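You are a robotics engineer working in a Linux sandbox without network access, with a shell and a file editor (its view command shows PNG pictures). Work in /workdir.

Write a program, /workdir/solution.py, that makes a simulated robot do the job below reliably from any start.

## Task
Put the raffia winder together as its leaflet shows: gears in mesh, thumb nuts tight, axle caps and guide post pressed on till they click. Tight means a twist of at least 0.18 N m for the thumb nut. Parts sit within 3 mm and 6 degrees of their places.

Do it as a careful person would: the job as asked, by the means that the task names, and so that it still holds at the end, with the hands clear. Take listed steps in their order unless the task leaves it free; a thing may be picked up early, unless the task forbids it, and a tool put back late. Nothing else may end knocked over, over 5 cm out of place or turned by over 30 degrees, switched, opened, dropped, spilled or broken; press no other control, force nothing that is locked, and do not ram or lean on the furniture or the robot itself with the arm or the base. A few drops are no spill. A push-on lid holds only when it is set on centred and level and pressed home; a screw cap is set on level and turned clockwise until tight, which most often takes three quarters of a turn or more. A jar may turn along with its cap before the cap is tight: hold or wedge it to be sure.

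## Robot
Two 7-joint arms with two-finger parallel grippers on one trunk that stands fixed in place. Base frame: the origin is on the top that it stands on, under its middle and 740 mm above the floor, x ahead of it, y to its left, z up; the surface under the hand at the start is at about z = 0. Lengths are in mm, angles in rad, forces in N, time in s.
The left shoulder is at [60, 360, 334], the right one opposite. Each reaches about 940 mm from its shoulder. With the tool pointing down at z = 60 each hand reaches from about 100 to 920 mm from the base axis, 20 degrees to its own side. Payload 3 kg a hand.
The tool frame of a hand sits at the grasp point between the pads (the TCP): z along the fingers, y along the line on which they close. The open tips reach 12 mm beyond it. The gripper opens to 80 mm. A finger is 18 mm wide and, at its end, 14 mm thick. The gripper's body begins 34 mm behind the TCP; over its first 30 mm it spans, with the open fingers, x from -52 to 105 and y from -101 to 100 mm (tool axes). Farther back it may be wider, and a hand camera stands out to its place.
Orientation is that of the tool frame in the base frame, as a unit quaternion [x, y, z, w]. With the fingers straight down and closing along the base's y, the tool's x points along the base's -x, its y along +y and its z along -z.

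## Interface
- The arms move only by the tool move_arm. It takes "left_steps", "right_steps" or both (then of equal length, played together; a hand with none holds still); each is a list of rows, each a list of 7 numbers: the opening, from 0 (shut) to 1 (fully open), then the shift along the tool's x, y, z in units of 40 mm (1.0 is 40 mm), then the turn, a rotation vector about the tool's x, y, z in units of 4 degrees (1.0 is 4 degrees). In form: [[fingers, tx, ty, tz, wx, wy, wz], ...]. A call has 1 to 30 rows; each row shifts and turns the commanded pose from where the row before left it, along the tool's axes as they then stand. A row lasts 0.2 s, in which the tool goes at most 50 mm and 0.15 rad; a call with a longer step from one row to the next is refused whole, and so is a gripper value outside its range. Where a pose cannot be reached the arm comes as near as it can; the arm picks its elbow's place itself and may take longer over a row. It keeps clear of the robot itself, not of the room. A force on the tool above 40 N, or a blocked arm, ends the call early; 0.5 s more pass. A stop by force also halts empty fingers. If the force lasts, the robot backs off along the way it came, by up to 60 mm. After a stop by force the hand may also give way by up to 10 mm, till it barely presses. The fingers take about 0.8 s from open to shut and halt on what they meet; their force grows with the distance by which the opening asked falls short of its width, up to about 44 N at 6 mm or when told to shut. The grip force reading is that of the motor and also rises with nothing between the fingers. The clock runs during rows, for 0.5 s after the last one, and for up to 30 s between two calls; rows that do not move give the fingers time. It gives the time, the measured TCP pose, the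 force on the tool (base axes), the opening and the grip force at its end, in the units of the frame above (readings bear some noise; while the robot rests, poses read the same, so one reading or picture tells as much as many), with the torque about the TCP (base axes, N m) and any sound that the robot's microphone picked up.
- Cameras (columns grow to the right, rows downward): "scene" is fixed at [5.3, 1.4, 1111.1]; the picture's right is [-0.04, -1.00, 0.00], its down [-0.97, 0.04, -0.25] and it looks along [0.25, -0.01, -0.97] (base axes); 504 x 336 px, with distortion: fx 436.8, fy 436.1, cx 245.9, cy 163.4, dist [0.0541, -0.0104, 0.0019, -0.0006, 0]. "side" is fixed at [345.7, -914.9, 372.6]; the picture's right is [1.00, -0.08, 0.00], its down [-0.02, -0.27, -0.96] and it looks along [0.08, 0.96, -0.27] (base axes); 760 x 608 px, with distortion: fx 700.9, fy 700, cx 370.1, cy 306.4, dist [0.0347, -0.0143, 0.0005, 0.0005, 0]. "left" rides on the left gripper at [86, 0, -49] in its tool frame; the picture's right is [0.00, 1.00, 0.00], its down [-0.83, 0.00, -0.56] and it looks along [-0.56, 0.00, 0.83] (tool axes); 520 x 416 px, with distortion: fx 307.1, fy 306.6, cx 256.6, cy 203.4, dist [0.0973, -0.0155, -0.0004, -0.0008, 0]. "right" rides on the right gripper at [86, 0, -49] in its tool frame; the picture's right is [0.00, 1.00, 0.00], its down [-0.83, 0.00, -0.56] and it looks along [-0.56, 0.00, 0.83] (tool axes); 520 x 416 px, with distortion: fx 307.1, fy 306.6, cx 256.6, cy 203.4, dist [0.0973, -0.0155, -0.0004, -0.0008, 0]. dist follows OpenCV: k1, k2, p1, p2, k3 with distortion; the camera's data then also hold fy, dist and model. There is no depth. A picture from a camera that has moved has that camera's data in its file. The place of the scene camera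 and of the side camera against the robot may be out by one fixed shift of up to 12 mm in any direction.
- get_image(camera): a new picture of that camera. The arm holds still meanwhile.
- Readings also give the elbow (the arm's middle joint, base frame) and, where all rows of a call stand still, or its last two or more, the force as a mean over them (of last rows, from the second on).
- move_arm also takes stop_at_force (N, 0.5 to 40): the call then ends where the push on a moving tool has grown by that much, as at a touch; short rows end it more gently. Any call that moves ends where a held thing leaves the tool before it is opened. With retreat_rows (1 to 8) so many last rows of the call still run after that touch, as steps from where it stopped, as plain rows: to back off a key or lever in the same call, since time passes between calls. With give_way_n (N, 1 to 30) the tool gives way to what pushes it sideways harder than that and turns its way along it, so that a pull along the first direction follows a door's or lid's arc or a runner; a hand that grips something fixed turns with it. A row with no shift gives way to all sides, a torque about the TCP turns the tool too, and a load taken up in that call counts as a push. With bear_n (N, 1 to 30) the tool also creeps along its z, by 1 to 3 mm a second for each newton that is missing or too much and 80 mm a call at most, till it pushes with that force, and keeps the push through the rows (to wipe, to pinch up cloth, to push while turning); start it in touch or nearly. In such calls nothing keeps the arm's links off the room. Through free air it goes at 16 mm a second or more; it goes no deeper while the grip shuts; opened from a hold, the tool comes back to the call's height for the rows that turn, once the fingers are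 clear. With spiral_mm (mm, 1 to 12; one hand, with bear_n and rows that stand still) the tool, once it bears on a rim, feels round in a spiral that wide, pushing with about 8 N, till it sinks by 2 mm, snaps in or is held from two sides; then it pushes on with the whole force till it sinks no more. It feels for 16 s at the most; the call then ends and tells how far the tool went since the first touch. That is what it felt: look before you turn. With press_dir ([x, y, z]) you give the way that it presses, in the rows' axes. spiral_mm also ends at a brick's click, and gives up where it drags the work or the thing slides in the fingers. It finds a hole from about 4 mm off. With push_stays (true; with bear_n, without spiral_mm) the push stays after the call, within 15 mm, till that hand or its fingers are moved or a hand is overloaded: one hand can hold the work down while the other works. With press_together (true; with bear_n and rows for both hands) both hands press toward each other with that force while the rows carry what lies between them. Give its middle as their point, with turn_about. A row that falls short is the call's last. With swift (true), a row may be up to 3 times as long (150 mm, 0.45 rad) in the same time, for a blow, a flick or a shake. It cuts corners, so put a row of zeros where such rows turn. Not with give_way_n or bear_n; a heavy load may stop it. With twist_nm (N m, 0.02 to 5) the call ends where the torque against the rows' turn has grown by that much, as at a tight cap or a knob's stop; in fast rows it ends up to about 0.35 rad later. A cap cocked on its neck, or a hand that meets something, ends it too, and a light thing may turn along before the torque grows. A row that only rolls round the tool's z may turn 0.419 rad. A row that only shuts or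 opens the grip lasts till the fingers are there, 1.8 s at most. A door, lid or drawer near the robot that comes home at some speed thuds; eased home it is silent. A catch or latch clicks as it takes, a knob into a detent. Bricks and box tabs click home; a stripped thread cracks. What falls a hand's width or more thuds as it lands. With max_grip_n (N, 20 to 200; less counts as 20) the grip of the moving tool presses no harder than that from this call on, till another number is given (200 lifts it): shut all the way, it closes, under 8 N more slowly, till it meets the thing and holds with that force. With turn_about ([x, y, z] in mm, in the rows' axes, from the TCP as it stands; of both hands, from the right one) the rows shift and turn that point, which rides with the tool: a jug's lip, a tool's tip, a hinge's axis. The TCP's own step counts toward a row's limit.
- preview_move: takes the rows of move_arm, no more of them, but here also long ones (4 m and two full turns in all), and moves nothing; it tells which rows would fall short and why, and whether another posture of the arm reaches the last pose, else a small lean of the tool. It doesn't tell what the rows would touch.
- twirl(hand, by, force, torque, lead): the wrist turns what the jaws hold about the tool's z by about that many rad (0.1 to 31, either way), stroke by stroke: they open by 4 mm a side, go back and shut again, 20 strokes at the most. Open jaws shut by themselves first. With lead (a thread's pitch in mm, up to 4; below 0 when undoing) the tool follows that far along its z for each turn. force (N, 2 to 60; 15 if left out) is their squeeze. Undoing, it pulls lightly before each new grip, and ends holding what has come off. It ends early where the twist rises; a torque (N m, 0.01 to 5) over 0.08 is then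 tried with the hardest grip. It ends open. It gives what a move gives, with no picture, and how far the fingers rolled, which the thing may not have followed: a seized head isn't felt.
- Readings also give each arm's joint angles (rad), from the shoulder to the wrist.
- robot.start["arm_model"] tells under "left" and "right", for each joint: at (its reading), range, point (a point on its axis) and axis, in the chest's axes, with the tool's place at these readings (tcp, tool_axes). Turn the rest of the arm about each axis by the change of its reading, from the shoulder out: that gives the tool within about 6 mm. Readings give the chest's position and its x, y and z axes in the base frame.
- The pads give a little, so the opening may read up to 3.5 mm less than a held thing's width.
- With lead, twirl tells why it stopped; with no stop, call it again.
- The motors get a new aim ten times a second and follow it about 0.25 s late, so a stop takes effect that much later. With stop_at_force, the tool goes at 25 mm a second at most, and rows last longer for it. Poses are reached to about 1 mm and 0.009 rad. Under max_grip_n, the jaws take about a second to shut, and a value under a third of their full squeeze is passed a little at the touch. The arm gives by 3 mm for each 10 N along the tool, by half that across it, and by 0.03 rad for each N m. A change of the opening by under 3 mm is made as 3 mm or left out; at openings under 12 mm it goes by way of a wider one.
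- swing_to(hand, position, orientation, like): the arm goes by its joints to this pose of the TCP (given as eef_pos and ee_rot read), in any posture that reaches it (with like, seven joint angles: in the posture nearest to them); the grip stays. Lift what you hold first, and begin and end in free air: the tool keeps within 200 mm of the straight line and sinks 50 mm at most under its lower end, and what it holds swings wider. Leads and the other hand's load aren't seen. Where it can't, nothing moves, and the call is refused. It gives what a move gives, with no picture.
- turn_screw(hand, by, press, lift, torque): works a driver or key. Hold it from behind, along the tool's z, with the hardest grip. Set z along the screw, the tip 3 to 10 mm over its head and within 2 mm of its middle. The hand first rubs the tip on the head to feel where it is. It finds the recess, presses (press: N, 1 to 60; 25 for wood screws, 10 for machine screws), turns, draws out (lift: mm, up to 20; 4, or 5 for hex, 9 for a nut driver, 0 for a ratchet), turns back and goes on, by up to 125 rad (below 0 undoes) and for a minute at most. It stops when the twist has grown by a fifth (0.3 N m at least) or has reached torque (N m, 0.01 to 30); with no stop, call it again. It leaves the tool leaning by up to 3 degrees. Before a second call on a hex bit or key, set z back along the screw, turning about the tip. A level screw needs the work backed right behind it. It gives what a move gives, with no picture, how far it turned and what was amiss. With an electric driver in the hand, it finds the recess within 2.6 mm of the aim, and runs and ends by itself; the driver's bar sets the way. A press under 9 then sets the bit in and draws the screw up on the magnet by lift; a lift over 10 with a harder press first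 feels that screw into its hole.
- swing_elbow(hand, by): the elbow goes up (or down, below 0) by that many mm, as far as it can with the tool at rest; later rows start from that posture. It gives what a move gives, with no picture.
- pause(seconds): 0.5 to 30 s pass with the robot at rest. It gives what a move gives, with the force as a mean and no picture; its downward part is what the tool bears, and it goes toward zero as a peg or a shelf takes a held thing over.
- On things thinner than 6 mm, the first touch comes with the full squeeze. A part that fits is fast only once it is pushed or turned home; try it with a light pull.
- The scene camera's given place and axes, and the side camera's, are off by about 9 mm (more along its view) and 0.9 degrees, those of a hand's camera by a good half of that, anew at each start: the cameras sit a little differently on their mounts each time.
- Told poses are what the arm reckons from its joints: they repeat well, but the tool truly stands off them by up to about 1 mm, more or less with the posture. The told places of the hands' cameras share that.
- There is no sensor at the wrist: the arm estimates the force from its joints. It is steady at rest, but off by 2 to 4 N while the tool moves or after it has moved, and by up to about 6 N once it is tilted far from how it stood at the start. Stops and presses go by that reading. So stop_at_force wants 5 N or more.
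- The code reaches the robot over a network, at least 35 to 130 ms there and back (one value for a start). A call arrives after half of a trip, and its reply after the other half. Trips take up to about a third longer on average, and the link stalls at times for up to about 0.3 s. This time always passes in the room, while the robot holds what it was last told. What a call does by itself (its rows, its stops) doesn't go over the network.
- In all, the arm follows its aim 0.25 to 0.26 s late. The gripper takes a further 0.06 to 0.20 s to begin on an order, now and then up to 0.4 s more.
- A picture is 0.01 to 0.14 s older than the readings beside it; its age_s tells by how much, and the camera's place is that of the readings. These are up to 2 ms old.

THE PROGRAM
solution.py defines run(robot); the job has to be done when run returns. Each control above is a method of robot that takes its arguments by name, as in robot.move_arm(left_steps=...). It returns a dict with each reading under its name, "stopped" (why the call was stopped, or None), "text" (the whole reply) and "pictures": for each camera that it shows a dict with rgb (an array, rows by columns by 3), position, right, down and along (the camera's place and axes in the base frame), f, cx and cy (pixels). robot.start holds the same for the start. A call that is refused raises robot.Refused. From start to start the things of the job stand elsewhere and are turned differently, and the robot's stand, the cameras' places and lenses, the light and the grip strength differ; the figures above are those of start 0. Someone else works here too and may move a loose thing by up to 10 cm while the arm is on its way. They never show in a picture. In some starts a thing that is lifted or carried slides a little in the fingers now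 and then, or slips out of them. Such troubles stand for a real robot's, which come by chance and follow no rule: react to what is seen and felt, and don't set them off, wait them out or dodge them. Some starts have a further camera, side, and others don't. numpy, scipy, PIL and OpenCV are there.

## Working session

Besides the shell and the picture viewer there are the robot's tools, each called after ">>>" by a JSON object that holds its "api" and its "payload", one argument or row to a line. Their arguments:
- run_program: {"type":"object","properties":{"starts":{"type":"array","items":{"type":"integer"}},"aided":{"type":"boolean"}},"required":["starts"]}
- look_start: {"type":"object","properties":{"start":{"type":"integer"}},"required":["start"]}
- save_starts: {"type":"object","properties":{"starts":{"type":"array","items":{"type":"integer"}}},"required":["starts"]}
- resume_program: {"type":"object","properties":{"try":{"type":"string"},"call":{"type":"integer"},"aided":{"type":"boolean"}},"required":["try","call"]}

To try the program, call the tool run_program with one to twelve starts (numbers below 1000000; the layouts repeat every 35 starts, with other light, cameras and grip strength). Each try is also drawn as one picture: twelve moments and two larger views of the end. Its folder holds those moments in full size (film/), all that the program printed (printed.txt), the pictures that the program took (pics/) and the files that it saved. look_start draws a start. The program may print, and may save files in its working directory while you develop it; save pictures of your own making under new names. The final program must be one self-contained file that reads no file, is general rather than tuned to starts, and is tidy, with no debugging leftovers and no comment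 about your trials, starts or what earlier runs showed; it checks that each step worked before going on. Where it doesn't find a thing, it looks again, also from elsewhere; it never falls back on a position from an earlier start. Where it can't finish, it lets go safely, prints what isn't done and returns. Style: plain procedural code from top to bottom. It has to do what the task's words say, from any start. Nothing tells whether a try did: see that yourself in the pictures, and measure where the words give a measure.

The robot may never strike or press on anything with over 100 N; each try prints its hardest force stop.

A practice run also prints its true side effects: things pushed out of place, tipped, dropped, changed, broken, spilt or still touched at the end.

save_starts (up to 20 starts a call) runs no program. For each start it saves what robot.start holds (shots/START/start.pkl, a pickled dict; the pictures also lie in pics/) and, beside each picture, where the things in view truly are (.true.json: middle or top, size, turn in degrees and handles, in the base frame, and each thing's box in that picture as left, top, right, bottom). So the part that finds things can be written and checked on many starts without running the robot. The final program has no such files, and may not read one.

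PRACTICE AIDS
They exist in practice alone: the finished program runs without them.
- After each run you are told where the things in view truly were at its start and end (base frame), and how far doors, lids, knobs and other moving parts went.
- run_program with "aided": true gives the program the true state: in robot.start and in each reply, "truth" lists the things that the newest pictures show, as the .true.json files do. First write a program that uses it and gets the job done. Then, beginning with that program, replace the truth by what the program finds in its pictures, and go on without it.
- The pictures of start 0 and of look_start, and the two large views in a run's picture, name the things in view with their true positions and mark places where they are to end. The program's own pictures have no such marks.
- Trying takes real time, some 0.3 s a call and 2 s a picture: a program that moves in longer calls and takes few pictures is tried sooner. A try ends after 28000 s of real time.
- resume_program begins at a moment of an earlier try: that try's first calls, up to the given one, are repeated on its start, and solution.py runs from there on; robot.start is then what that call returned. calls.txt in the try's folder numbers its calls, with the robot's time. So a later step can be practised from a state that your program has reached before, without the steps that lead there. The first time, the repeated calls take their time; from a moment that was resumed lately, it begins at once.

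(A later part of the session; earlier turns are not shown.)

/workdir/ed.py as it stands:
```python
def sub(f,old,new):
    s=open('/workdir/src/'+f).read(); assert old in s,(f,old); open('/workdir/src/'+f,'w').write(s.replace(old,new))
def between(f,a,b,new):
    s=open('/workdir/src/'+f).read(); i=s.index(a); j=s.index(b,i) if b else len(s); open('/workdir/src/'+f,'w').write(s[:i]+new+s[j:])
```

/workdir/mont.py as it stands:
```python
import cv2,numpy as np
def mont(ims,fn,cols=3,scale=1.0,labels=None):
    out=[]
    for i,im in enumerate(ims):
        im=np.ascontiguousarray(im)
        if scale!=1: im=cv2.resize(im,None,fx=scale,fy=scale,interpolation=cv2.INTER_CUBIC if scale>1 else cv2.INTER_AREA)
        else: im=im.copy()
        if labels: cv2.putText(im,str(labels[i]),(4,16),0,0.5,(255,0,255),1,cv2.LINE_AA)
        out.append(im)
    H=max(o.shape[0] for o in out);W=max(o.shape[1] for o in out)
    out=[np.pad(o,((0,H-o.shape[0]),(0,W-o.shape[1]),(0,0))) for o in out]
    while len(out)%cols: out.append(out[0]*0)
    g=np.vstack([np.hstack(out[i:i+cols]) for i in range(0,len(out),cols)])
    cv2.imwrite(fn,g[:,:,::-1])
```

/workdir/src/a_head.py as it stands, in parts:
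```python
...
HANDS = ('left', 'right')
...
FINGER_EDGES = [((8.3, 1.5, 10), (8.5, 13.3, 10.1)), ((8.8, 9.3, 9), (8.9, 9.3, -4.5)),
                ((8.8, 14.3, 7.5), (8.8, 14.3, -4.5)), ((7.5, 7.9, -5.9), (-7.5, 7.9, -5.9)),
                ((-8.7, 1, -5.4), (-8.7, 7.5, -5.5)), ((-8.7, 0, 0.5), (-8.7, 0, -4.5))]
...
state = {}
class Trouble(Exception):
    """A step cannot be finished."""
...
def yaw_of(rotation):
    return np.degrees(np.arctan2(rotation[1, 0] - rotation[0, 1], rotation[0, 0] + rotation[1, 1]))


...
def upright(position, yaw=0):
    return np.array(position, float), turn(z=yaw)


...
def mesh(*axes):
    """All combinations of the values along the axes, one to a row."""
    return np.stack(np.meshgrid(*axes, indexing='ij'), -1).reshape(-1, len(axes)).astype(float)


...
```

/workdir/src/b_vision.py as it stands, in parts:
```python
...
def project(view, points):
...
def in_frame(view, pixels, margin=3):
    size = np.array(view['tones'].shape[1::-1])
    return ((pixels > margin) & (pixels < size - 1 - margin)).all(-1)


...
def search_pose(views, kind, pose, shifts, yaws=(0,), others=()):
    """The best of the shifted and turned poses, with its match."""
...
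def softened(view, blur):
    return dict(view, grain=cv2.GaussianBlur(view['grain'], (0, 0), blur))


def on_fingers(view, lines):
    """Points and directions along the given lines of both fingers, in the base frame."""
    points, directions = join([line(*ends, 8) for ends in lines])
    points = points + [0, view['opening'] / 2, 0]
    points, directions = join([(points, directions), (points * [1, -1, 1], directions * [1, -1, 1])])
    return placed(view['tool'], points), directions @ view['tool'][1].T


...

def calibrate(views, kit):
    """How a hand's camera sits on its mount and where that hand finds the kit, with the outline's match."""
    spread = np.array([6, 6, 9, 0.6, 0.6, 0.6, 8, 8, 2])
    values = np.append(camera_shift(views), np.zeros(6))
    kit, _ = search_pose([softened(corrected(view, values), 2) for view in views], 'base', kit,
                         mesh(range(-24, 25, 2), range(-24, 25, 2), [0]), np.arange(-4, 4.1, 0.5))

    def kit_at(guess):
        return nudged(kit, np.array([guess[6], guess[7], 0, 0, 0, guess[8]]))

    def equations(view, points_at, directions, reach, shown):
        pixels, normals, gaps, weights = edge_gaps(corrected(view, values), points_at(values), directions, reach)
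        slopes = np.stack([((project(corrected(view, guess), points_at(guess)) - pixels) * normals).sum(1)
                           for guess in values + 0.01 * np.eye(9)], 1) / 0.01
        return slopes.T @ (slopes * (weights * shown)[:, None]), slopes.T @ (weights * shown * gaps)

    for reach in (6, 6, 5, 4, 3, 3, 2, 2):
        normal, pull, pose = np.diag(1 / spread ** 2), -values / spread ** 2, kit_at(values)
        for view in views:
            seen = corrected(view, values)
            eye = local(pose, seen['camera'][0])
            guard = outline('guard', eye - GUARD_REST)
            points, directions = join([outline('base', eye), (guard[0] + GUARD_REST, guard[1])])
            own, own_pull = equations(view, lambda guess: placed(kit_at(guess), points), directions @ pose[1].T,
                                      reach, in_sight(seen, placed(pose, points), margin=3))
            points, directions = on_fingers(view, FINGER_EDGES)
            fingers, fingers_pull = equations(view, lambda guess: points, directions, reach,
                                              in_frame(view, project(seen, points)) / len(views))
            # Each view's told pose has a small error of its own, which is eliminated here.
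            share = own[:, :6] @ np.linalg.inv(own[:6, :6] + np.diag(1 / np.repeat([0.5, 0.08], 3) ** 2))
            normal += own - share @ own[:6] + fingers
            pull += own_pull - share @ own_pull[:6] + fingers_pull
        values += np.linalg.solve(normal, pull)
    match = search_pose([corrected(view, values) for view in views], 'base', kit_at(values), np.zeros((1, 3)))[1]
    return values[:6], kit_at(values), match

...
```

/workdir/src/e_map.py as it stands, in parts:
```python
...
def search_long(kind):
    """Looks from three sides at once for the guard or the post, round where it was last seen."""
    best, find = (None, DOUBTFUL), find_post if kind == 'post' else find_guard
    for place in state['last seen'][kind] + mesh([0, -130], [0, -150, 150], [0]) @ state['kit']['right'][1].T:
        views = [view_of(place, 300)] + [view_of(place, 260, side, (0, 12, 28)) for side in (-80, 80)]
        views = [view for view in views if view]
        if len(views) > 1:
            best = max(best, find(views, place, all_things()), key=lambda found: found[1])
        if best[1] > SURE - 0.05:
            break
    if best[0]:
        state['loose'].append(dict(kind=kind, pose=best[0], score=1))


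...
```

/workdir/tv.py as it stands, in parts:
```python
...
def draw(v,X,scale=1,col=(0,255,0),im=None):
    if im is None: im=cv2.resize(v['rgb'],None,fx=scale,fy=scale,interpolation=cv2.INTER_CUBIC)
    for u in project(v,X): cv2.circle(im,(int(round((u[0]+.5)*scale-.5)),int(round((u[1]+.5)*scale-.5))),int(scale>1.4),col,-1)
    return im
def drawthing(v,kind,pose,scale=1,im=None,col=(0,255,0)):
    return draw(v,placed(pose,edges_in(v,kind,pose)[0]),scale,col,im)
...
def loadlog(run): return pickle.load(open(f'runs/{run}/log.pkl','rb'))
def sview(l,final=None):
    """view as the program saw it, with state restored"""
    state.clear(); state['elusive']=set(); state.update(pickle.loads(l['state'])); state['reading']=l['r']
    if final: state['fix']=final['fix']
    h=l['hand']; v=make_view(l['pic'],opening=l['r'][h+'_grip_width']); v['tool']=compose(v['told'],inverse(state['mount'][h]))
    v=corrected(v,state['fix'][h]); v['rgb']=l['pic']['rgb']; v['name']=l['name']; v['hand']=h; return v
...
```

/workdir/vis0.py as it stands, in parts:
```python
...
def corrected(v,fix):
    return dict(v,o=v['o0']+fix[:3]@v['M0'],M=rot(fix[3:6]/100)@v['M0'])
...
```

View /workdir/v/a.png

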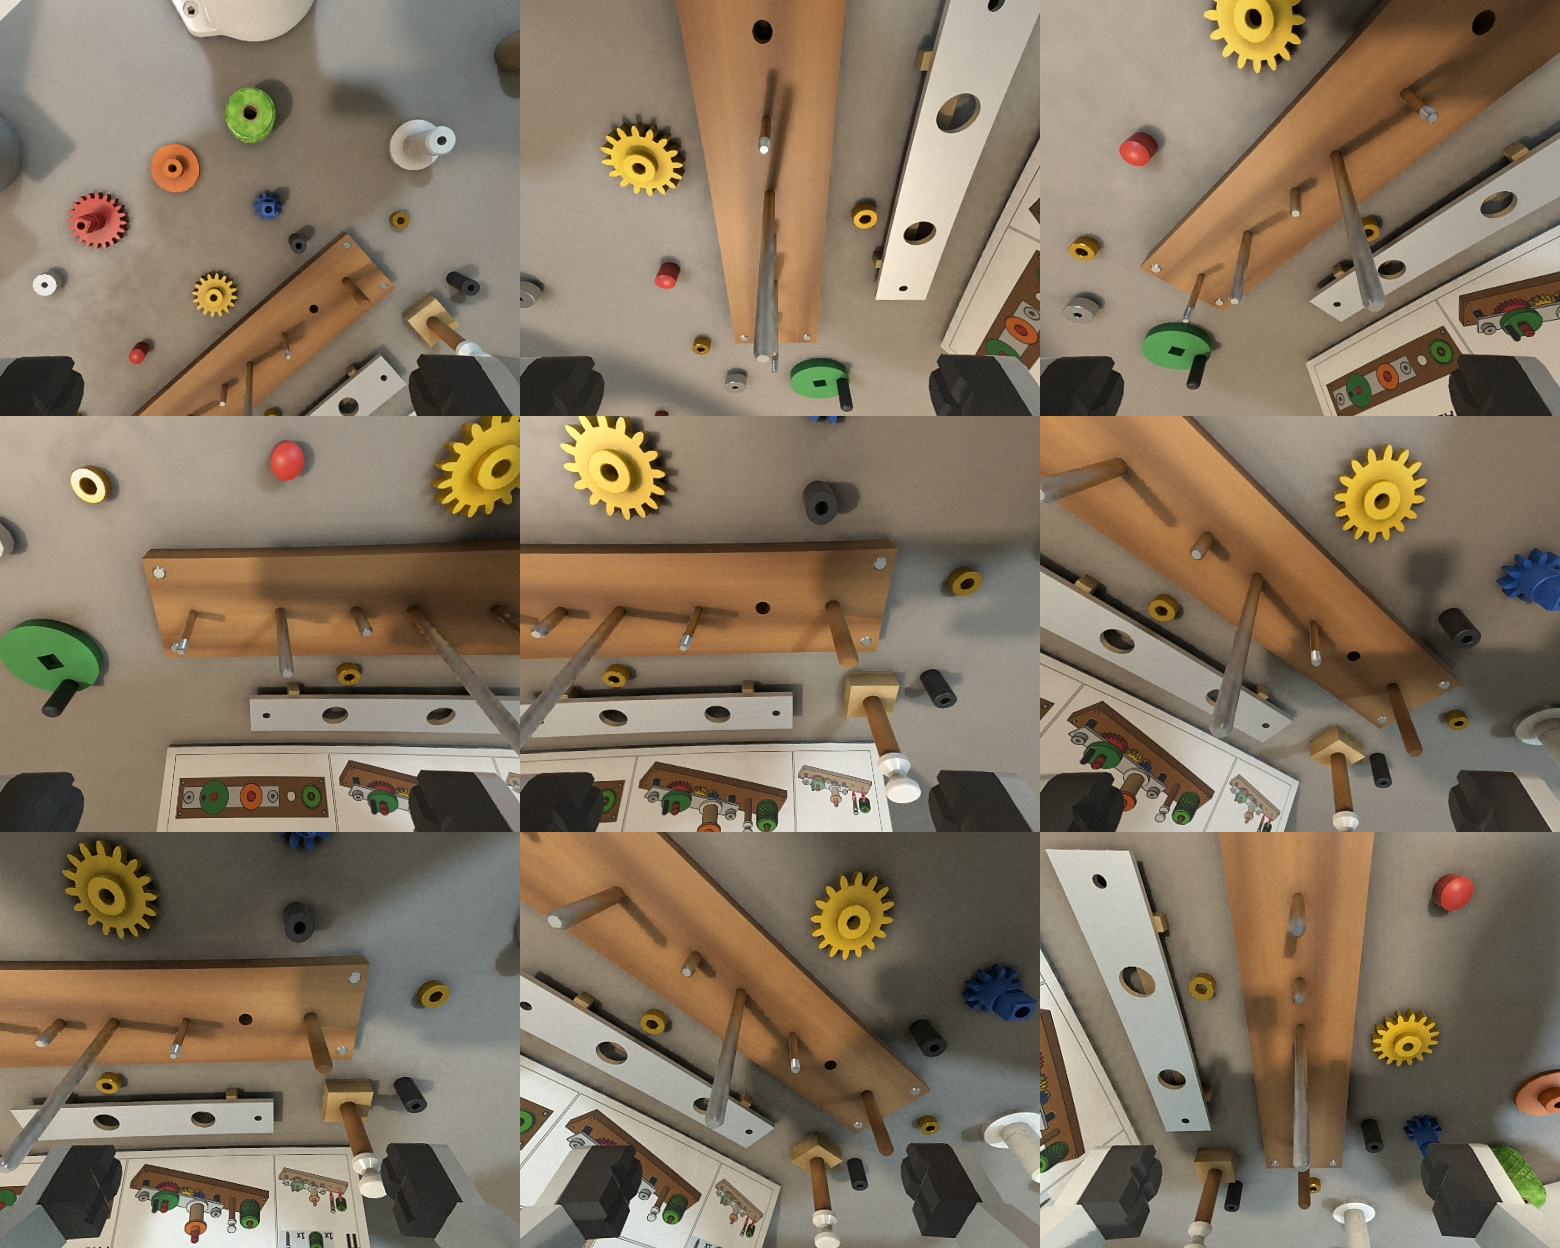

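```bash
cd /workdir && export OMP_NUM_THREADS=1 OPENBLAS_NUM_THREADS=1 PYTHONPATH=.:$PYTHONPATH; cat > t.py <<'E'
from tv import *
L=loadlog('062_start236')
ls=[l for l in L if l['hand']=='left'][-5:]
views=[sview(l) for l in ls]
kit=state['kit']['left'];print(kit[0],yaw_of(kit[1]))
t=time.time();print('shift',camera_shift(views),time.time()-t)
t=time.time();r=calibrate(views,kit);print(r[0],r[1][0],r[2],time.time()-t)
cs=camera_shift
for guess in [(0,0,0),(0,0,8),(0,0,16),(0,-8,8),(0,-8,16),(0,0,24),(0,-16,16)]:
    camera_shift=lambda v: np.array(guess,float)
    import tv; tv.camera_shift=camera_shift
    r=calibrate(views,kit);print(guess,r[0],r[1][0],r[2])
E
python t.py; grep -h calib runs/05[28]*/dev.txt runs/062*/dev.txt runs/04[578]*/dev.txt | sed 's/[][]/ /g' | awk '{print $4,$5,$6}' | python -c "
import sys,numpy as np
a=np.loadtxt(sys.stdin);print(len(a),a.std(0),a.min(0),a.max(0))"
```

```text
[388.  60.   0.] -1.0
shift [-18. -16.  -7.] 1.1740100383758545
[-17.39 -17.49  -5.73  -0.86   0.14   0.38] [365.78  49.23   0.  ] 0.139200670509665 3.410454034805298
(0, 0, 0) [-4.48 -0.4   0.95 -0.48  1.94 -0.61] [381.97  58.22   0.  ] 0.20152950886771648
(0, 0, 8) [-0.29  0.04  9.   -0.39 -0.17 -0.14] [384.85  60.07   0.  ] 0.2153294725068008
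(0, 0, 16) [ 2.35  0.05 14.97  0.33 -0.89  0.75] [382.49  62.62   0.  ] 0.27927511844258196
(0, -8, 8) [ 1.89 -6.77  8.78  1.02 -0.46  0.46] [377.53  60.26   0.  ] 0.1846423121664906
(0, -8, 16) [  0.28 -10.29  16.65  -1.04   0.19   0.23] [378.74  63.53   0.  ] 0.2715190574240451
(0, 0, 24) [-3.51  0.17 25.31  0.07  1.17 -1.28] [387.41  61.64   0.  ] 0.3043981551185789
(0, -16, 16) [  0.61 -17.53  13.8    0.14   0.03   0.22] [367.8   63.52   0.  ] 0.25812198281149
141 [3.11203621 2.99804473 6.56998225] [ -7.4  -6.3 -14.2] [ 7.2  8.4 20.2]
```

```bash
cd /workdir && export OMP_NUM_THREADS=1 OPENBLAS_NUM_THREADS=1 PYTHONPATH=.:$PYTHONPATH; cat > t.py <<'E'
from tv import *
import tv
L=loadlog('062_start236')
ls=[l for l in L if l['hand']=='left'][-5:]
views=[sview(l) for l in ls]
kit=state['kit']['left']
true=upright([385,65,0])
# brute force on the base alone
res=[]
sv=[softened(v,1.5) for v in views]
for s in mesh(range(-12,13,2),range(-12,13,2),range(10,41,2)):
    res.append((search_pose([corrected(v,np.append(s,[0,0,0])) for v in sv[1:4]],'base',true,np.zeros((1,3)))[1],s))
res.sort(key=lambda r:-r[0]);print(res[:5])
tv.camera_shift=lambda v: res[0][1]
r=calibrate(views,kit);print(r[0],r[1][0],r[2])
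ims=[]
for v in views[1:4]:
    c=corrected(v,r[0]);im=drawthing(c,'base',r[1]);im=draw(c,on_fingers(c,FINGER_EDGES)[0],im=im,col=(255,0,255));ims.append(im)
mont(ims,'v/a.png',3)
E
python t.py
```

```text
[(np.float64(0.4505160198926689), array([ 2., -2., 22.])), (np.float64(0.4396710749051813), array([ 2., -2., 20.])), (np.float64(0.4295122252139764), array([ 2., -4., 24.])), (np.float64(0.42459198283170524), array([ 2., -2., 24.])), (np.float64(0.41126000271780105), array([ 2., -4., 26.]))]
[ 2.15 -1.66 22.64  0.2   0.12  0.09] [385.25  64.96   0.  ] 0.6496945935388911
```

View /workdir/v/a.png

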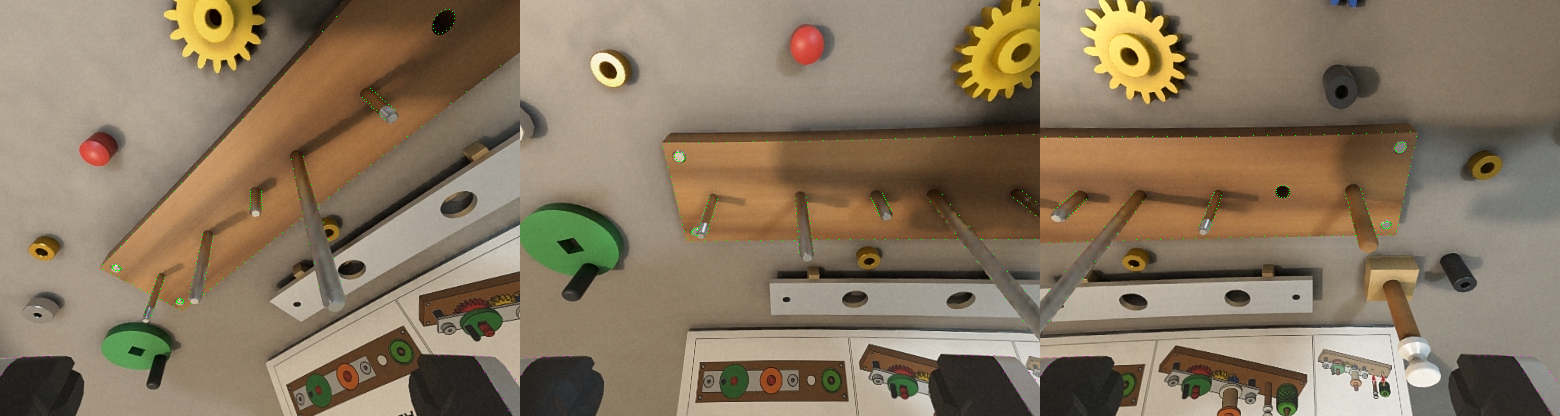

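```bash
cd /workdir && export OMP_NUM_THREADS=1 OPENBLAS_NUM_THREADS=1 PYTHONPATH=.:$PYTHONPATH; cat > t.py <<'E'
from ed import *
sub('b_vision.py','''def calibrate(views, kit):
    """How a hand's camera sits on its mount and where that hand finds the kit, with the outline's match."""
    spread = np.array([6, 6, 9, 0.6, 0.6, 0.6, 8, 8, 2])
    values = np.append(camera_shift(views), np.zeros(6))
''','''def calibrate(views, kit, depth=None):
    """How a hand's camera sits on its mount and where that hand finds the kit, with the outline's match.

    Given a guess of how far forward the camera sits, the fingers count only once the base has been fitted.
    """
    spread = np.array([6, 6, 9, 0.6, 0.6, 0.6, 8, 8, 2])
    values = np.append(camera_shift(views) if depth is None else [0, 0, depth], np.zeros(6))
''')
sub('b_vision.py','''    for reach in (6, 6, 5, 4, 3, 3, 2, 2):
        normal, pull, pose''','''    by_base = [(reach, False) for reach in (14, 14, 11, 11, 8, 8, 6, 4, 3, 2) if depth is not None]
    for reach, by_fingers in by_base + [(reach, True) for reach in (6, 6, 5, 4, 3, 3, 2, 2)]:
        normal, pull, pose''')
sub('b_vision.py','''in_frame(view, project(seen, points)) / len(views))''','''in_frame(view, project(seen, points)) * by_fingers / len(views))''')
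E
python t.py; cat > t2.py <<'E'
from tv import *
import glob,re
sets=[]
for d in sorted(glob.glob('runs/062_*')):
    L=loadlog(d[5:]); txt=open(d+'/dev.txt').read()
    for h in HANDS:
        m=re.search(r'\[(\d+)\] calib '+h+r'.* (\d)\n',txt)
        n,k=(int(m[1]),int(m[2])) if m else (75,5)
        sets.append((d[-3:],h,[l for l in L if l['hand']==h and int(l['name'].split()[0])<=n][-k:]))
    del L
pickle.dump(sets[:12],open('cal_a.pkl','wb'));pickle.dump(sets[12:],open('cal_b.pkl','wb'))
E
python t2.py; cat > t2.py <<'E'
from tv import *
for s,h,ls in pickle.load(open(sys.argv[1],'rb')):
    views=[sview(l) for l in ls]; kit=state['kit'][h]
    r=calibrate(views,kit); out=f'{s} {h[0]} {len(ls)} {r[0][:3]} {r[2]:.2f} |'
    for d in (-24,-12,0,12,24):
        q=calibrate(views,kit,d); out+=f' {d}: {q[2]:.2f} {np.linalg.norm(q[0][:3]-r[0][:3]):.1f};'
    print(out,flush=True)
E
python t2.py cal_a.pkl > v/a.txt & python t2.py cal_b.pkl > v/b.txt; wait; cat v/a.txt v/b.txt
```

```text
231 l 5 [ 4.44  1.85 -2.24] 0.64 | -24: 0.44 4.6; -12: 0.64 0.0; 0: 0.64 0.0; 12: 0.64 0.0; 24: 0.21 16.4;
231 r 5 [ 2.23  3.55 -0.09] 0.63 | -24: 0.34 6.0; -12: 0.63 0.0; 0: 0.63 0.0; 12: 0.63 0.0; 24: 0.63 0.0;
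232 l 5 [-3.26 -0.08 -3.84] 0.65 | -24: 0.65 0.0; -12: 0.65 0.0; 0: 0.65 0.0; 12: 0.29 8.3; 24: 0.26 30.7;
232 r 5 [-2.86 -2.9  -6.25] 0.64 | -24: 0.64 0.0; -12: 0.64 0.0; 0: 0.39 5.3; 12: 0.35 10.2; 24: 0.28 20.7;
233 l 5 [ 0.51 -5.19 -9.86] 0.64 | -24: 0.64 0.0; -12: 0.64 0.0; 0: 0.34 11.1; 12: 0.31 11.2; 24: 0.18 22.3;
233 r 5 [-3.92  0.44 -1.11] 0.67 | -24: 0.67 0.0; -12: 0.67 0.0; 0: 0.38 5.4; 12: 0.38 4.2; 24: 0.67 0.0;
234 l 5 [-2.45 -1.48  1.12] 0.62 | -24: 0.62 0.0; -12: 0.62 0.0; 0: 0.62 0.0; 12: 0.62 0.0; 24: 0.36 6.5;
234 r 5 [-0.48 -0.2  -7.84] 0.66 | -24: 0.66 0.0; -12: 0.66 0.0; 0: 0.66 0.0; 12: 0.28 7.4; 24: 0.23 18.3;
235 l 5 [ 2.79  1.78 14.25] 0.65 | -24: 0.18 32.7; -12: 0.29 10.9; 0: 0.40 4.4; 12: 0.65 0.0; 24: 0.65 0.0;
235 r 5 [  3.75   5.33 -14.2 ] 0.64 | -24: 0.34 8.2; -12: 0.39 4.7; 0: 0.36 5.3; 12: 0.25 13.6; 24: 0.16 40.5;
236 l 5 [-17.39 -17.49  -5.73] 0.14 | -24: 0.15 29.6; -12: 0.22 23.4; 0: 0.37 31.5; 12: 0.65 37.9; 24: 0.65 37.9;
236 r 5 [2.51 0.7  3.14] 0.64 | -24: 0.30 9.8; -12: 0.64 0.0; 0: 0.64 0.0; 12: 0.64 0.0; 24: 0.64 0.0;
237 l 5 [5.01 0.99 2.92] 0.66 | -24: 0.20 15.2; -12: 0.44 4.3; 0: 0.66 0.0; 12: 0.66 0.0; 24: 0.29 4.7;
237 r 5 [ 2.05 -0.75  2.7 ] 0.63 | -24: 0.63 0.0; -12: 0.63 0.0; 0: 0.63 0.0; 12: 0.63 0.0; 24: 0.22 8.8;
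238 l 5 [-0.14 -0.95  3.79] 0.65 | -24: 0.29 13.8; -12: 0.39 4.4; 0: 0.65 0.0; 12: 0.65 0.0; 24: 0.35 3.2;
238 r 5 [3.6  2.39 1.27] 0.60 | -24: 0.21 29.0; -12: 0.34 6.2; 0: 0.60 0.0; 12: 0.60 0.0; 24: 0.20 30.0;
239 l 5 [ 1.62 -0.21 -0.13] 0.65 | -24: 0.37 10.1; -12: 0.65 0.0; 0: 0.65 0.0; 12: 0.45 3.0; 24: 0.34 7.3;
239 r 5 [-4.18 -2.9   7.83] 0.64 | -24: 0.21 15.3; -12: 0.64 0.0; 0: 0.64 0.0; 12: 0.33 9.0; 24: 0.26 15.9;
240 l 5 [ 0.7  -1.66 -9.17] 0.62 | -24: 0.62 0.0; -12: 0.62 0.0; 0: 0.62 0.0; 12: 0.43 2.1; 24: 0.26 21.7;
240 r 5 [  4.95   8.05 -12.52] 0.68 | -24: 0.38 10.8; -12: 0.35 5.6; 0: 0.41 6.2; 12: 0.30 10.7; 24: 0.18 32.5;
241 l 5 [-4.35 -1.06  1.96] 0.67 | -24: 0.34 12.8; -12: 0.67 0.0; 0: 0.67 0.0; 12: 0.67 0.0; 24: 0.33 7.3;
241 r 5 [7.21 2.58 4.27] 0.65 | -24: 0.18 39.1; -12: 0.36 5.2; 0: 0.42 4.2; 12: 0.42 4.2; 24: 0.27 2.0;
243 l 5 [-3.14 -5.53  2.73] 0.61 | -24: 0.28 9.7; -12: 0.61 0.0; 0: 0.61 0.0; 12: 0.25 8.7; 24: 0.35 12.3;
243 r 5 [-5.81  1.61 -8.21] 0.64 | -24: 0.64 0.0; -12: 0.64 0.0; 0: 0.64 0.0; 12: 0.64 0.0; 24: 0.22 24.1;
```

```bash
cd /workdir && export OMP_NUM_THREADS=1 OPENBLAS_NUM_THREADS=1 PYTHONPATH=.:$PYTHONPATH; cat > t.py <<'E'
from ed import *
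sub('b_vision.py','def calibrate(views, kit, depth=None):','def calibrate(views, kit, shift=None):')
sub('b_vision.py','Given a guess of how far forward the camera sits, the','Given a guess of the camera\'s shift, the')
sub('b_vision.py','camera_shift(views) if depth is None else [0, 0, depth]','camera_shift(views) if shift is None else shift')
sub('b_vision.py','if depth is not None]','if shift is not None]')
sub('e_map.py','''    views = [view for view in views if view]
    fix, kit, match = calibrate(views, kit) if len(views) >= 3 else (None, None, 0)
    if match < 0.4:
        raise Trouble(f'the {hand} camera does not make out the base')
    return fix, kit, views''','''    views, best = [view for view in views if view], (None, None, 0)
    for shift in [None, *mesh((0, -5, 5), (0, -5, 5), (22, 8, -8, -22))]:
        if len(views) >= 3 and best[2] < 0.52:
            best = max(best, calibrate(views, kit, shift), key=lambda found: found[2])
    if best[2] < 0.4:
        raise Trouble(f'the {hand} camera does not make out the base')
    return *best[:2], views''')
E
python t.py; cat > t2.py <<'E'
from tv import *
for s,h,ls in pickle.load(open(sys.argv[1],'rb')):
    if (s,h[0]) not in [('235','r'),('240','r'),('241','r'),('236','l'),('233','l'),('243','l')]: continue
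    views=[sview(l) for l in ls]; kit=state['kit'][h]; t=time.time()
    for i,d in enumerate(mesh((0, -5, 5), (0, -5, 5), (22, 8, -8, -22))):
        q=calibrate(views,kit,d)
        if q[2]>0.52: break
    print(s,h,i,d,q[0],q[2],time.time()-t,flush=True)
E
python t2.py cal_a.pkl > v/a.txt & python t2.py cal_b.pkl > v/b.txt; wait; cat v/a.txt v/b.txt; python nm.py 062 | cut -c1-600
```

```text
233 left 2 [ 0.  0. -8.] [ 0.51 -5.18 -9.86 -0.27  0.17  0.42] 0.6435112352733752 9.067906856536865
235 right 10 [ 0.  5. -8.] [  3.75   5.33 -14.2    0.07   0.19   0.31] 0.6393211206487704 25.994297981262207
236 left 0 [ 0.  0. 22.] [ 2.16 -1.65 22.64  0.2   0.12  0.09] 0.6504586186071861 2.3167684078216553
240 right 9 [0. 5. 8.] [  4.95   8.05 -12.53   0.02  -0.24   0.04] 0.6788613254318796 29.56424880027771
241 right 24 [ 5.  0. 22.] [ 7.22  2.59  4.27  0.06  0.3  -0.82] 0.6508172966610012 56.66230869293213
243 left 1 [0. 0. 8.] [-3.14 -5.53  2.73 -0.46  0.42 -0.03] 0.6139393631631868 5.954341411590576
062_start231 bush@102:searchx3 | guard@382:search | nut@474:searchx3 | flange@617:search | cap@659:searchx3,shove | post@778:caught
062_start232 bush@101:searchx3,slip | small gear@283:searchx6,LEAN,pickF | middle gear@444:slip,searchx2,prevx3,LEANx2 | pillar@576:shove
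062_start233 bush@124:search | pillar@316:caught,searchx4,downF | nut@458:search | flange@628:caught | cap@643:searchx3,shove,prevx19
062_start234 small gear@157:search | guard@314:search | nut@374:searchx4 | core@596:searchx2 | flange@670:search | spool@780:searchx4,pickF | post@866:searchx3,shove
062_start235 bush@75:pickFx2,searchx4,stuck,confF
062_start236 
062_start237 bush@82:searchx4,downF | small gear@256:searchx4
062_start238 bush@281:pickF,searchx4 | large gear@878:search | guard@952:search | wheel@1076:search | reel@1114:searchx2 | core@1174:caught | cap@1210:search | spool@1271:caught | post@1286:searchx4,shovex2
062_start239 bush@127:search | middle gear@181:pickFx2 | guard@285:pickF,searchx2
062_start240 bush@113:prevx2 | pillar@201:searchx5,downFx2 | guard@353:pickF,searchx3,shovex2 | flange@605:searchx2 | cap@700:searchx4 | spool@836:slip,searchx2 | post@886:search,shove
062_start241 bush@154:search | middle gear@218:searchx3,shove,slip | pillar@299:caught,slip,searchx2 | guard@394:search,slip,caught | nut@476:lowF | core@563:searchx3 | flange@644:searchx3,slip | cap@766:searchx4,pickF
062_start243 nut@288:searchx2 | post@568:caught
```

```bash
cd /workdir && for s in 232 233 235 237 238 239 240; do echo "#### $s"; awk '/=====/{buf=""} {buf=buf"\n"$0} END{print buf}' runs/062_start$s/dev.txt | grep -v -E "swing|PREVIEW|ELBOW" | cut -c1-210 | head -22; done
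```

```text
#### 232

[576] ===== 7 pillar t 1369.4
[576] shove False pillar
[582] end t 1384.9 cpu 637
#### 233

[752] ===== 16 cap t 1674.2
[752] shove False cap
[752] search ['cap'] []
[965] found []
[965] search ['cap'] []
[1173] found []
[1175] end t 2292.0 cpu 664
#### 235

[514] ===== 2 bush t 1010.8
[514] search ['bush'] []
[703] found []
[720] pick guard [ 486.7 -134.8   12.4] r535 y53 t-0 ro-4 score 1 False w 55.9 err [-13.3   0.2  -0.1] tilt 0 yawerr 0.0
[737] pick guard [ 486.6 -135.5   12.2] l627 y-43 t0 ro0 score 1 True w 43.3 err [-0.4 -0.5 -0.3] tilt 0 yawerr 0.1
[740] grip 0.74 moved [ 1.   0.  -0.2] [-0.  -0.1 -0. ] err [-0.9 -0.7  0.5] tilt 0 yawerr 0.1
[741]   move_ l [529.4 197.5  14. ] F [0.2 0.2 1.4] Mz -0.08 w 43.3 | row 9 (left hand): the force on the tool changed by as much as was asked; the comman | 
[743] set down True [529.2 197.7  59.2] l496 y-11 t-0 ro0
[743] search [] [('bush', np.float64(0.43))]
[1102] found []
[1102] search ['bush'] []
[1293] found []
[1301] end t 2519.2 cpu 724
#### 237

[246] ===== 3 small gear t 548.7
[252] pick small gear [ 143.4 -168.3    0.2] r211 y-6 t25 ro0 score 0.79 True w 19.6 err [-0.6 -0.3  0.1] tilt 0 yawerr 0.1
[254] DROP small gear [284.5  -7.5 209.7] kit [-99.6 -72.6 209.7] 25
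[255]   move_ r [284.2  -7.5 210.8] F [-1.5  0.3 -1.8] Mz -0.21 w 34.6 |  | heard: thud
[256] caught False
[256] search ['small gear'] []
[557] found []
[563] pick guard [499.6  65.7  12.4] l547 y-52 t0 ro0 score 1 True w 43.6 err [-0.4  0.7 -0.1] tilt 0 yawerr 0.1
[565] DROP guard [299.  -52.3 170.1] kit [ -86.1 -117.3  170.1] 0
[566]   move_ l [299.  -52.3 170.1] F [-0.4  0.7  2. ] Mz 0.05 w 57.6 |  | heard: thud
[567] search ['guard'] []
[585] find guard 3 [-127.1  -84.     2.5] [-64.8 101.    0. ] 0.87 0 err [-0.  -0.9 -0.5] tilt 0 yawerr -0.3
[585] found [([257.0, -19.0, -0.0], 0, 1.0, 'err [-0.  -0.9 -0.5] tilt 0 yawerr -0.3')]
[585] search ['small gear'] []
[896] found []
[896] search ['small gear'] []
[1204] found []
[1206] end t 2184.1 cpu 637
#### 238

[1273] ===== 18 post t 2430.1
[1279] pick post [485.8 255.2   0.3] l438 y14 t0 ro0 score 1 True w 21.8 
[1281] DROP post [428.1 136.9 153.2] kit [ 43.1  71.8 153.2] 16
[1286] on pin [ 0.3 -0.3  1.7] yaw 0.1 match 0.01 
[1286] on pin [-0.1 -0.1 18. ] yaw 0.1 match 0.02 
[1286] on pin [ 0.2 -0.4 20.7] yaw 0.1 match 0.06 
[1286] stuck False
[1286] caught False
[1286] search ['post'] []
[1298] find post 3 [187.9 -16.9  22. ] [-12.9 -44.3  -7.6] 0.35 99 
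[1320] find post 3 [60.1 42.7 19.3] [ 16.7 -42.6  -9.9] 0.47 102 
[1320] found [([428.0, 150.0, 29.0], 102, 1.0, '')]
[1332]   move_ l [416.8 140.2  60.4] F [ 0.8 -1.4  3.3] Mz -0.01 w 0.0 | row 11 (left hand): the force on the tool changed by as much as was asked; the comma | 
[1333] shove True post
[1333] search ['post'] []
[1343] find post 3 [185.1   3.   28.6] [ -9.4 -42.  -18.2] 0.35 113 
[1352] find post 3 [62.5 45.3  9.2] [ 14.5 -44.4   2.3] 0.53 87 
[1352] found [([433.0, 154.0, 7.0], 87, 1.0, '')]
[1357] shove True post
[1357] search ['post'] []
[1367] find post 3 [187.8  -2.3  24.8] [-12.5 -42.8 -14. ] 0.35 107 
#### 239

[278] ===== 8 guard t 478.2
[285] pick guard [486.8  15.1  12.6] r541 y52 t0 ro-4 score 1 False w 55.7 err [-13.2   0.1   0.1] tilt 0 yawerr 0.0
[291] pick guard [486.2  16.8  12.7] r538 y52 t0 ro-0 score 1 True w 43.7 err [ 0.2 -0.2  0.2] tilt 0 yawerr 0.4
[293] DROP guard [385.  -78.8 169.9] kit [  0.2 -93.8 169.9] -7
[298] on pin [-1.1 -0.1 -2.3] yaw 0.1 match 0.36 err [ -4.4  -1.  -14.8] tilt 44 yawerr 0.1
[298] on pin [-1.5 -0.1  5.5] yaw 0.4 match 0.34 err [-4.7 -1.1 -7. ] tilt 44 yawerr 0.4
[298] on pin [-1.3 -0.1  4.6] yaw 0.4 match 0.34 err [-4.6 -1.  -7.9] tilt 44 yawerr 0.4
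[298] stuck False
[298] caught False
[298] search ['guard'] []
[308] find guard 3 [  7.7 -55.3  72.7] [ -1.1 119.9   4.5] 0.26 5 err [ 4.5 -3.2 11.7] tilt 44 yawerr 0.4
[317] find guard 3 [   4.  -143.6   73.3] [  -3.5 -119.7   -7.9] 0.16 17 err [  0.8 -91.6  12.3] tilt 44 yawerr -1.1
[336] find guard 3 [125.3  67.3  20.4] [   1.1 -120.    -0.8] 0.18 15 err [121.9 119.5 -40.6] tilt 44 yawerr 0.5
[356] find guard 3 [-33.7 -72.3  36.4] [ -2.  118.2  20.6] 0.24 13 err [-37.  -20.3 -24.6] tilt 44 yawerr 1.7
[365] find guard 3 [  16.5 -386.6   39.9] [  -0.1 -119.1   15.1] 0.18 10 err [  13.6 -334.6  -21.1] tilt 44 yawerr -0.5
[384] find guard 3 [-30.6  67.2  19.1] [   0.4 -120.     0.1] 0.25 10 err [-33.9 119.2 -41.9] tilt 44 yawerr 0.2
[384] found []
[384] search ['guard'] []
[405] find guard 3 [  5.1 -53.8  61.3] [  6.7 119.5  -8.2] 0.36 26 err [ 1.9 -1.8  0.3] tilt 44 yawerr -4.1
[415] find guard 3 [   5.6 -138.4   64.6] [  -1.6 -119.9    3.2] 0.26 19 err [  2.4 -86.4   3.6] tilt 44 yawerr -1.0
[433] find guard 3 [128.   56.8  28.2] [ -1.2 119.1  14.9] 0.26 8 err [124.7 109.  -32.8] tilt 44 yawerr 0.3
#### 240

[873] ===== 18 post t 2031.1
[879] pick post [484.  355.4   0.3] l424 y1 t0 ro0 score 1 True w 21.8 
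[881] DROP post [383.4 264.  170.2] kit [ -0.4  98.3 170.2] 7
[886] on pin [ 0.3 -0.3 -2.3] yaw 0.3 match 0.04 
[886] on pin [-0.1  0.2 14.3] yaw 0.3 match 0.12 
[886] on pin [-0.1  0.2 14.3] yaw 0.3 match 0.12 
[886] stuck False
[886] caught False
[886] search ['post'] []
[897] find post 3 [ 87.9 111.3   9.2] [-17.  -43.5   2.3] 0.51 87 
[897] found [([489.0, 320.0, 7.0], 87, 1.0, '')]
[897] shove False post
[903] end t 2082.3 cpu 726
```

```bash
cd /workdir && export OMP_NUM_THREADS=1 OPENBLAS_NUM_THREADS=1 PYTHONPATH=.:$PYTHONPATH; grep -v -E "swing|PREVIEW|ELBOW" runs/062_start233/dev.txt | awk -F'[][]' '$2>=636 && $2<=760' | cut -c1-210; echo; grep -v -E "swing|PREVIEW|ELBOW" runs/062_start235/dev.txt | awk -F'[][]' '$2<=520' | cut -c1-210 | tail -28; echo;  grep -v -E "swing|PREVIEW|ELBOW" runs/062_start232/dev.txt | awk -F'[][]' '$2>=440' | cut -c1-210
cat > t.py <<'E'
from tv import *
want={'233':[745],'237':[262,266],'238':[1320,1352,1378],'239':[298,304],'240':[893,897],'232':[]}
ims=[];lab=[]
for s,ns in want.items():
    L=loadlog('062_start'+s)
    for n in ns:
        l=min(L,key=lambda l:abs(int(l['name'].split()[0])-n));ims.append(l['pic']['rgb']);lab.append(s+' '+l['name'])
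    del L
mont(ims,'v/a.png',4,0.9,lab)
E
python t.py
```

```text
[636] pick cap [ 484.2 -258.6   -1.1] r437 y32 t0 ro0 score 0.87 True w 17.2 
[638] DROP cap [334.1 -37.3 168.3] kit [ -1.1  -2.5 168.3] -18
[639]   move_ r [334.2 -37.3 168.1] F [-2.  -1.1 -2.5] Mz 0.06 w 32.3 |  | heard: thud
[643] on pin [-0.2 -0.1 -0.1] yaw 0.1 match 0.12 
[643] on pin [ 0.  -0.  15.1] yaw 0.1 match 0.31 
[643] on pin [ 0.  -0.  15.1] yaw 0.1 match 0.31 
[643] stuck False
[643] caught False
[643] search ['cap'] []
[711] found [([285.0, -324.0, -1.0], 0, 0.87, ''), ([184.0, 349.0, 9.0], 90, 0.57, '')]
[728] pick cap [ 284.2 -323.3   -0.9] r229 y21 t25 ro0 score 0.87 True w 17.2 
[731] grip 0.85 moved [-0.   0.   0.1] [ 0. -0.  0.] 
[734] set down True [ 402.2 -320.2   61. ] r345 y-6 t25 ro-0
[740] pick cap [ 400.3 -320.6   -0.3] r343 y-37 t0 ro0 score 1 True w 16.8 
[743] grip 0.78 moved [ 0.1  0.  -0.2] [ 0. -0.  0.] 
[743] over r425 y10 t0 ro0 seat [335.3 -36.5 130.2] shift [0.1 0.2 0.2]
[747] lowered True 128.2 off [0.1 0.2]
[748]   move_ r [335.8 -35.3 141.7] F [-0.7 -0.3 -1.2] Mz 0.01 w 16.8 | row 7 (right hand): the force on the tool changed by as much as was asked; the comma | heard: snap
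[752] on pin [0.2 0.2 0.4] yaw 90.2 match 0.74 
[752] on pin [ 0.2  0.2 16.2] yaw 90.2 match 0.29 
[752] confirm True seat yaw 90.2
[752] ===== 16 cap t 1674.2
[752] shove False cap
[752] search ['cap'] []

[457] on pin [-0.  -0.1 10.6] yaw 0.2 match 0.64 err [-0.2 -0.7  0.2] tilt 0
[457] stuck True
[457] confirm False seat yaw 0.2
[463] pick bush [ 384.8 -137.7   28.5] r396 y-34 t45 ro0 score 1 True w 17.9 err [-0.2 -0.7  0.2] tilt 0
[467] grip 0.83 moved [ 0.1 -0.1 -0.2] [ 0. -0. -0.] err [ 0.7  0.9 -0.2] tilt 1
[468]   move_ r [202.  -35.9  17.6] F [ 1.8 -0.2  2.4] Mz -0.08 w 17.9 | row 8 (right hand): the force on the tool changed by as much as was asked; the comma | 
[470] set down True [201.8 -37.4  62.3] r352 y-7 t45 ro0
[476] pick bush [201.3 -40.9  -0.1] r350 y-36 t0 ro0 score 0.75 True w 16.7 err [ 0.3 -0.9 -0.4] tilt 0
[479] grip 0.71 moved [-0.3 -0.   0.1] [-0.  0. -0.] err [ 0.4 -0.3 -0.7] tilt 0
[479] over r393 y-5 t-0 ro-0 seat [ 384.3 -137.2   18.1] shift [-0.   0.1  0.1]
[484] lowered True 96.0 off [0.6 0. ]
[487] on pin [ 0.2 -0.3 -2. ] yaw 0.1 match 0.36 err [-0.5 -0.5 -2.3] tilt 0
[487] on pin [ 0.2 -0.3  9.3] yaw 0.1 match 0.56 err [-0.4 -0.6  9. ] tilt 0
[491] on pin [-0.1 -0.1 -1.3] yaw 0.1 match 0.36 err [-0.8 -0.4 -1.6] tilt 0
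[491] on pin [ 0.1 -0.1  9. ] yaw 0.1 match 0.56 err [-0.6 -0.3  8.7] tilt 0
[494] on pin [-0.5 -0.   1.6] yaw 0.1 match 0.51 err [-1.2 -0.2  1.3] tilt 0
[494] on pin [-0.3 -0.   8.8] yaw 0.1 match 0.56 err [-0.9 -0.3  8.5] tilt 0
[494] confirm True seat yaw 0.1
[494] ===== 1 bush t 975.3
[503] pick bush [ 287.3 -473.    -0. ] r255 y-4 t12 ro0 score 0.81 True w 16.7 err [-0.7 -0.  -0.4] tilt 0
[508] grip 0.56 moved [-0.  -0.   0.1] [-0. -0.  0.] err [-0.7 -0.1 -0.5] tilt 0
[508] over r373 y-90 t12 ro-0 seat [ 384.1 -176.1   18.1] shift [-0.2  0.2  0.1]
[511] lowered True 18.0 off [0.1 0.1]
[514] on pin [ 0.1 -0.2 -0.3] yaw -30.1 match 0.73 err [-0.8 -0.3 -0.6] tilt 0
[514] on pin [ 0.2 -0.1  8.8] yaw -30.1 match 0.41 err [-0.7 -0.2  8.5] tilt 0
[514] confirm True seat yaw -30.1
[514] ===== 2 bush t 1010.8
[514] search ['bush'] []

[442] pick middle gear [ 95.5 -79.4   0. ] l441 y-125 t0 ro0 score 0.95 True w 18.6 err [ 0.5 -0.4 -0.6] tilt 0 yawerr -0.1
[444]   move_ l [ 95.9 -80.7 209.9] F [-0.9 -0.7 -0.8] Mz -0.11 w 0.0 | row 5 (left hand): the held thing left the tool; the commanded pose is now the measu | heard: thud
[444] caught False
[444] search ['middle gear'] []
[469] found [([61.0, -118.0, 17.0], 180, 0.83, '')]
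[496] pick middle gear [  61.2 -119.5   17.1] l478 y-105 t-28 ro0 score 0.83 True LEAN 180 w 51.8 
[508]   move_ l [449.5 337.   76.2] F [0.9 0.1 0.9] Mz -0.09 w 51.8 |  | the left forearm leant on something, up to 12 N
[510]   move_ l [451.5 336.3  51.3] F [0.4 0.  0.6] Mz -0.15 w 51.8 | row 8 (left hand): the arm was blocked; the commanded pose is now the measured one | the left forearm leant on something, up to 37 N
[512] set down True [451.2 336.4  97.3] l392 y-11 t78 ro0
[512] search ['middle gear'] []
[517] found [([480.0, 342.0, -0.0], 0, 0.9, 'err [-0.5 -0.1 -0.7] tilt 0 yawerr 0.3')]
[523] pick middle gear [479.9 342.3  -0.1] l420 y2 t0 ro0 score 0.9 True w 19.1 err [-0.1  0.3 -0.7] tilt 0 yawerr 0.3
[532] grip 0.5 moved [-0.1  0.  -0.2] [-0.  -0.  -6.6] err [ 0.7 -0.1 -0.4] tilt 0 yawerr 0.2
[532] over l603 y-1 t-0 ro0 seat [ 335.8 -176.2   27.9] shift [ 0.4 -0.5 -0.1]
[535] lowered True 28.3 off [ 0.1 -0.1]
[538] on pin [ 0.  -0.4  0.8] yaw -62.2 match 0.68 err [ 0.8 -0.6  0.1] tilt 0 yawerr 0.1
[538] on pin [-0.1 -0.5  7.9] yaw -55.5 match 0.14 err [ 0.7 -0.7  7.2] tilt 0 yawerr 6.7
[538] confirm True seat yaw -62.6
[538] ===== 5 large gear t 1282.5
[552] pick large gear [ 486.4 -537.5    0.1] r463 y8 t12 ro0 score 0.79 True w 20.0 err [ 0.4 -0.5 -0. ] tilt 0 yawerr -0.5
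[555] grip 0.62 moved [ 0.2 -0.  -0.5] [ 0.8  0.  -3.6] err [ 0.9  0.8 -0.2] tilt 0 yawerr 0.3
[555] over r307 y22 t12 ro-0 seat [ 335.7 -229.9   28.1] shift [ 0.3 -0.2  0.1]
[558] lowered True 28.4 off [-0.1  0.3]
[561] on pin [0.1 0.2 0.2] yaw 94.9 match 0.61 err [0.7 0.3 0.2] tilt 0 yawerr -0.1
[561] on pin [0.4 0.6 8.4] yaw 103.8 match 0.24 err [1.1 0.7 8.4] tilt 0 yawerr 8.8
[561] confirm True seat yaw 94.7
[561] ===== 6 pillar t 1335.7
[567] pick pillar [306.3 110.1  -0.5] r531 y-17 t12 ro0 score 0.82 True w 17.2 err [ 1.3  1.1 -0.6] tilt 0
[570] grip 0.8 moved [ 0.3  0.  -0.4] [ 0. -0. -0.] err [ 1.3  0.6 -0.3] tilt 0
[570] over r392 y15 t12 ro0 seat [335.8 -82.4  18. ] shift [0.4 0.3 0. ]
[573]   move_ r [337.  -80.7  43.1] F [ 1.5 -1.7  2.1] Mz 0.26 w 17.0 | row 14 (right hand): the force on the tool changed by as much as was asked; the comm | 
[573] lowered True 17.8 off [0.4 0.5]
[576] on pin [ 0.   0.2 -0.5] yaw 15.1 match 0.74 err [ 0.8  0.8 -0.5] tilt 0
[576] on pin [ 0.  -0.2  5.5] yaw 15.1 match 0.4 err [0.8 0.4 5.4] tilt 0
[576] confirm True seat yaw 15.1
[576] ===== 7 pillar t 1369.4
[576] shove False pillar
[582] end t 1384.9 cpu 637
```

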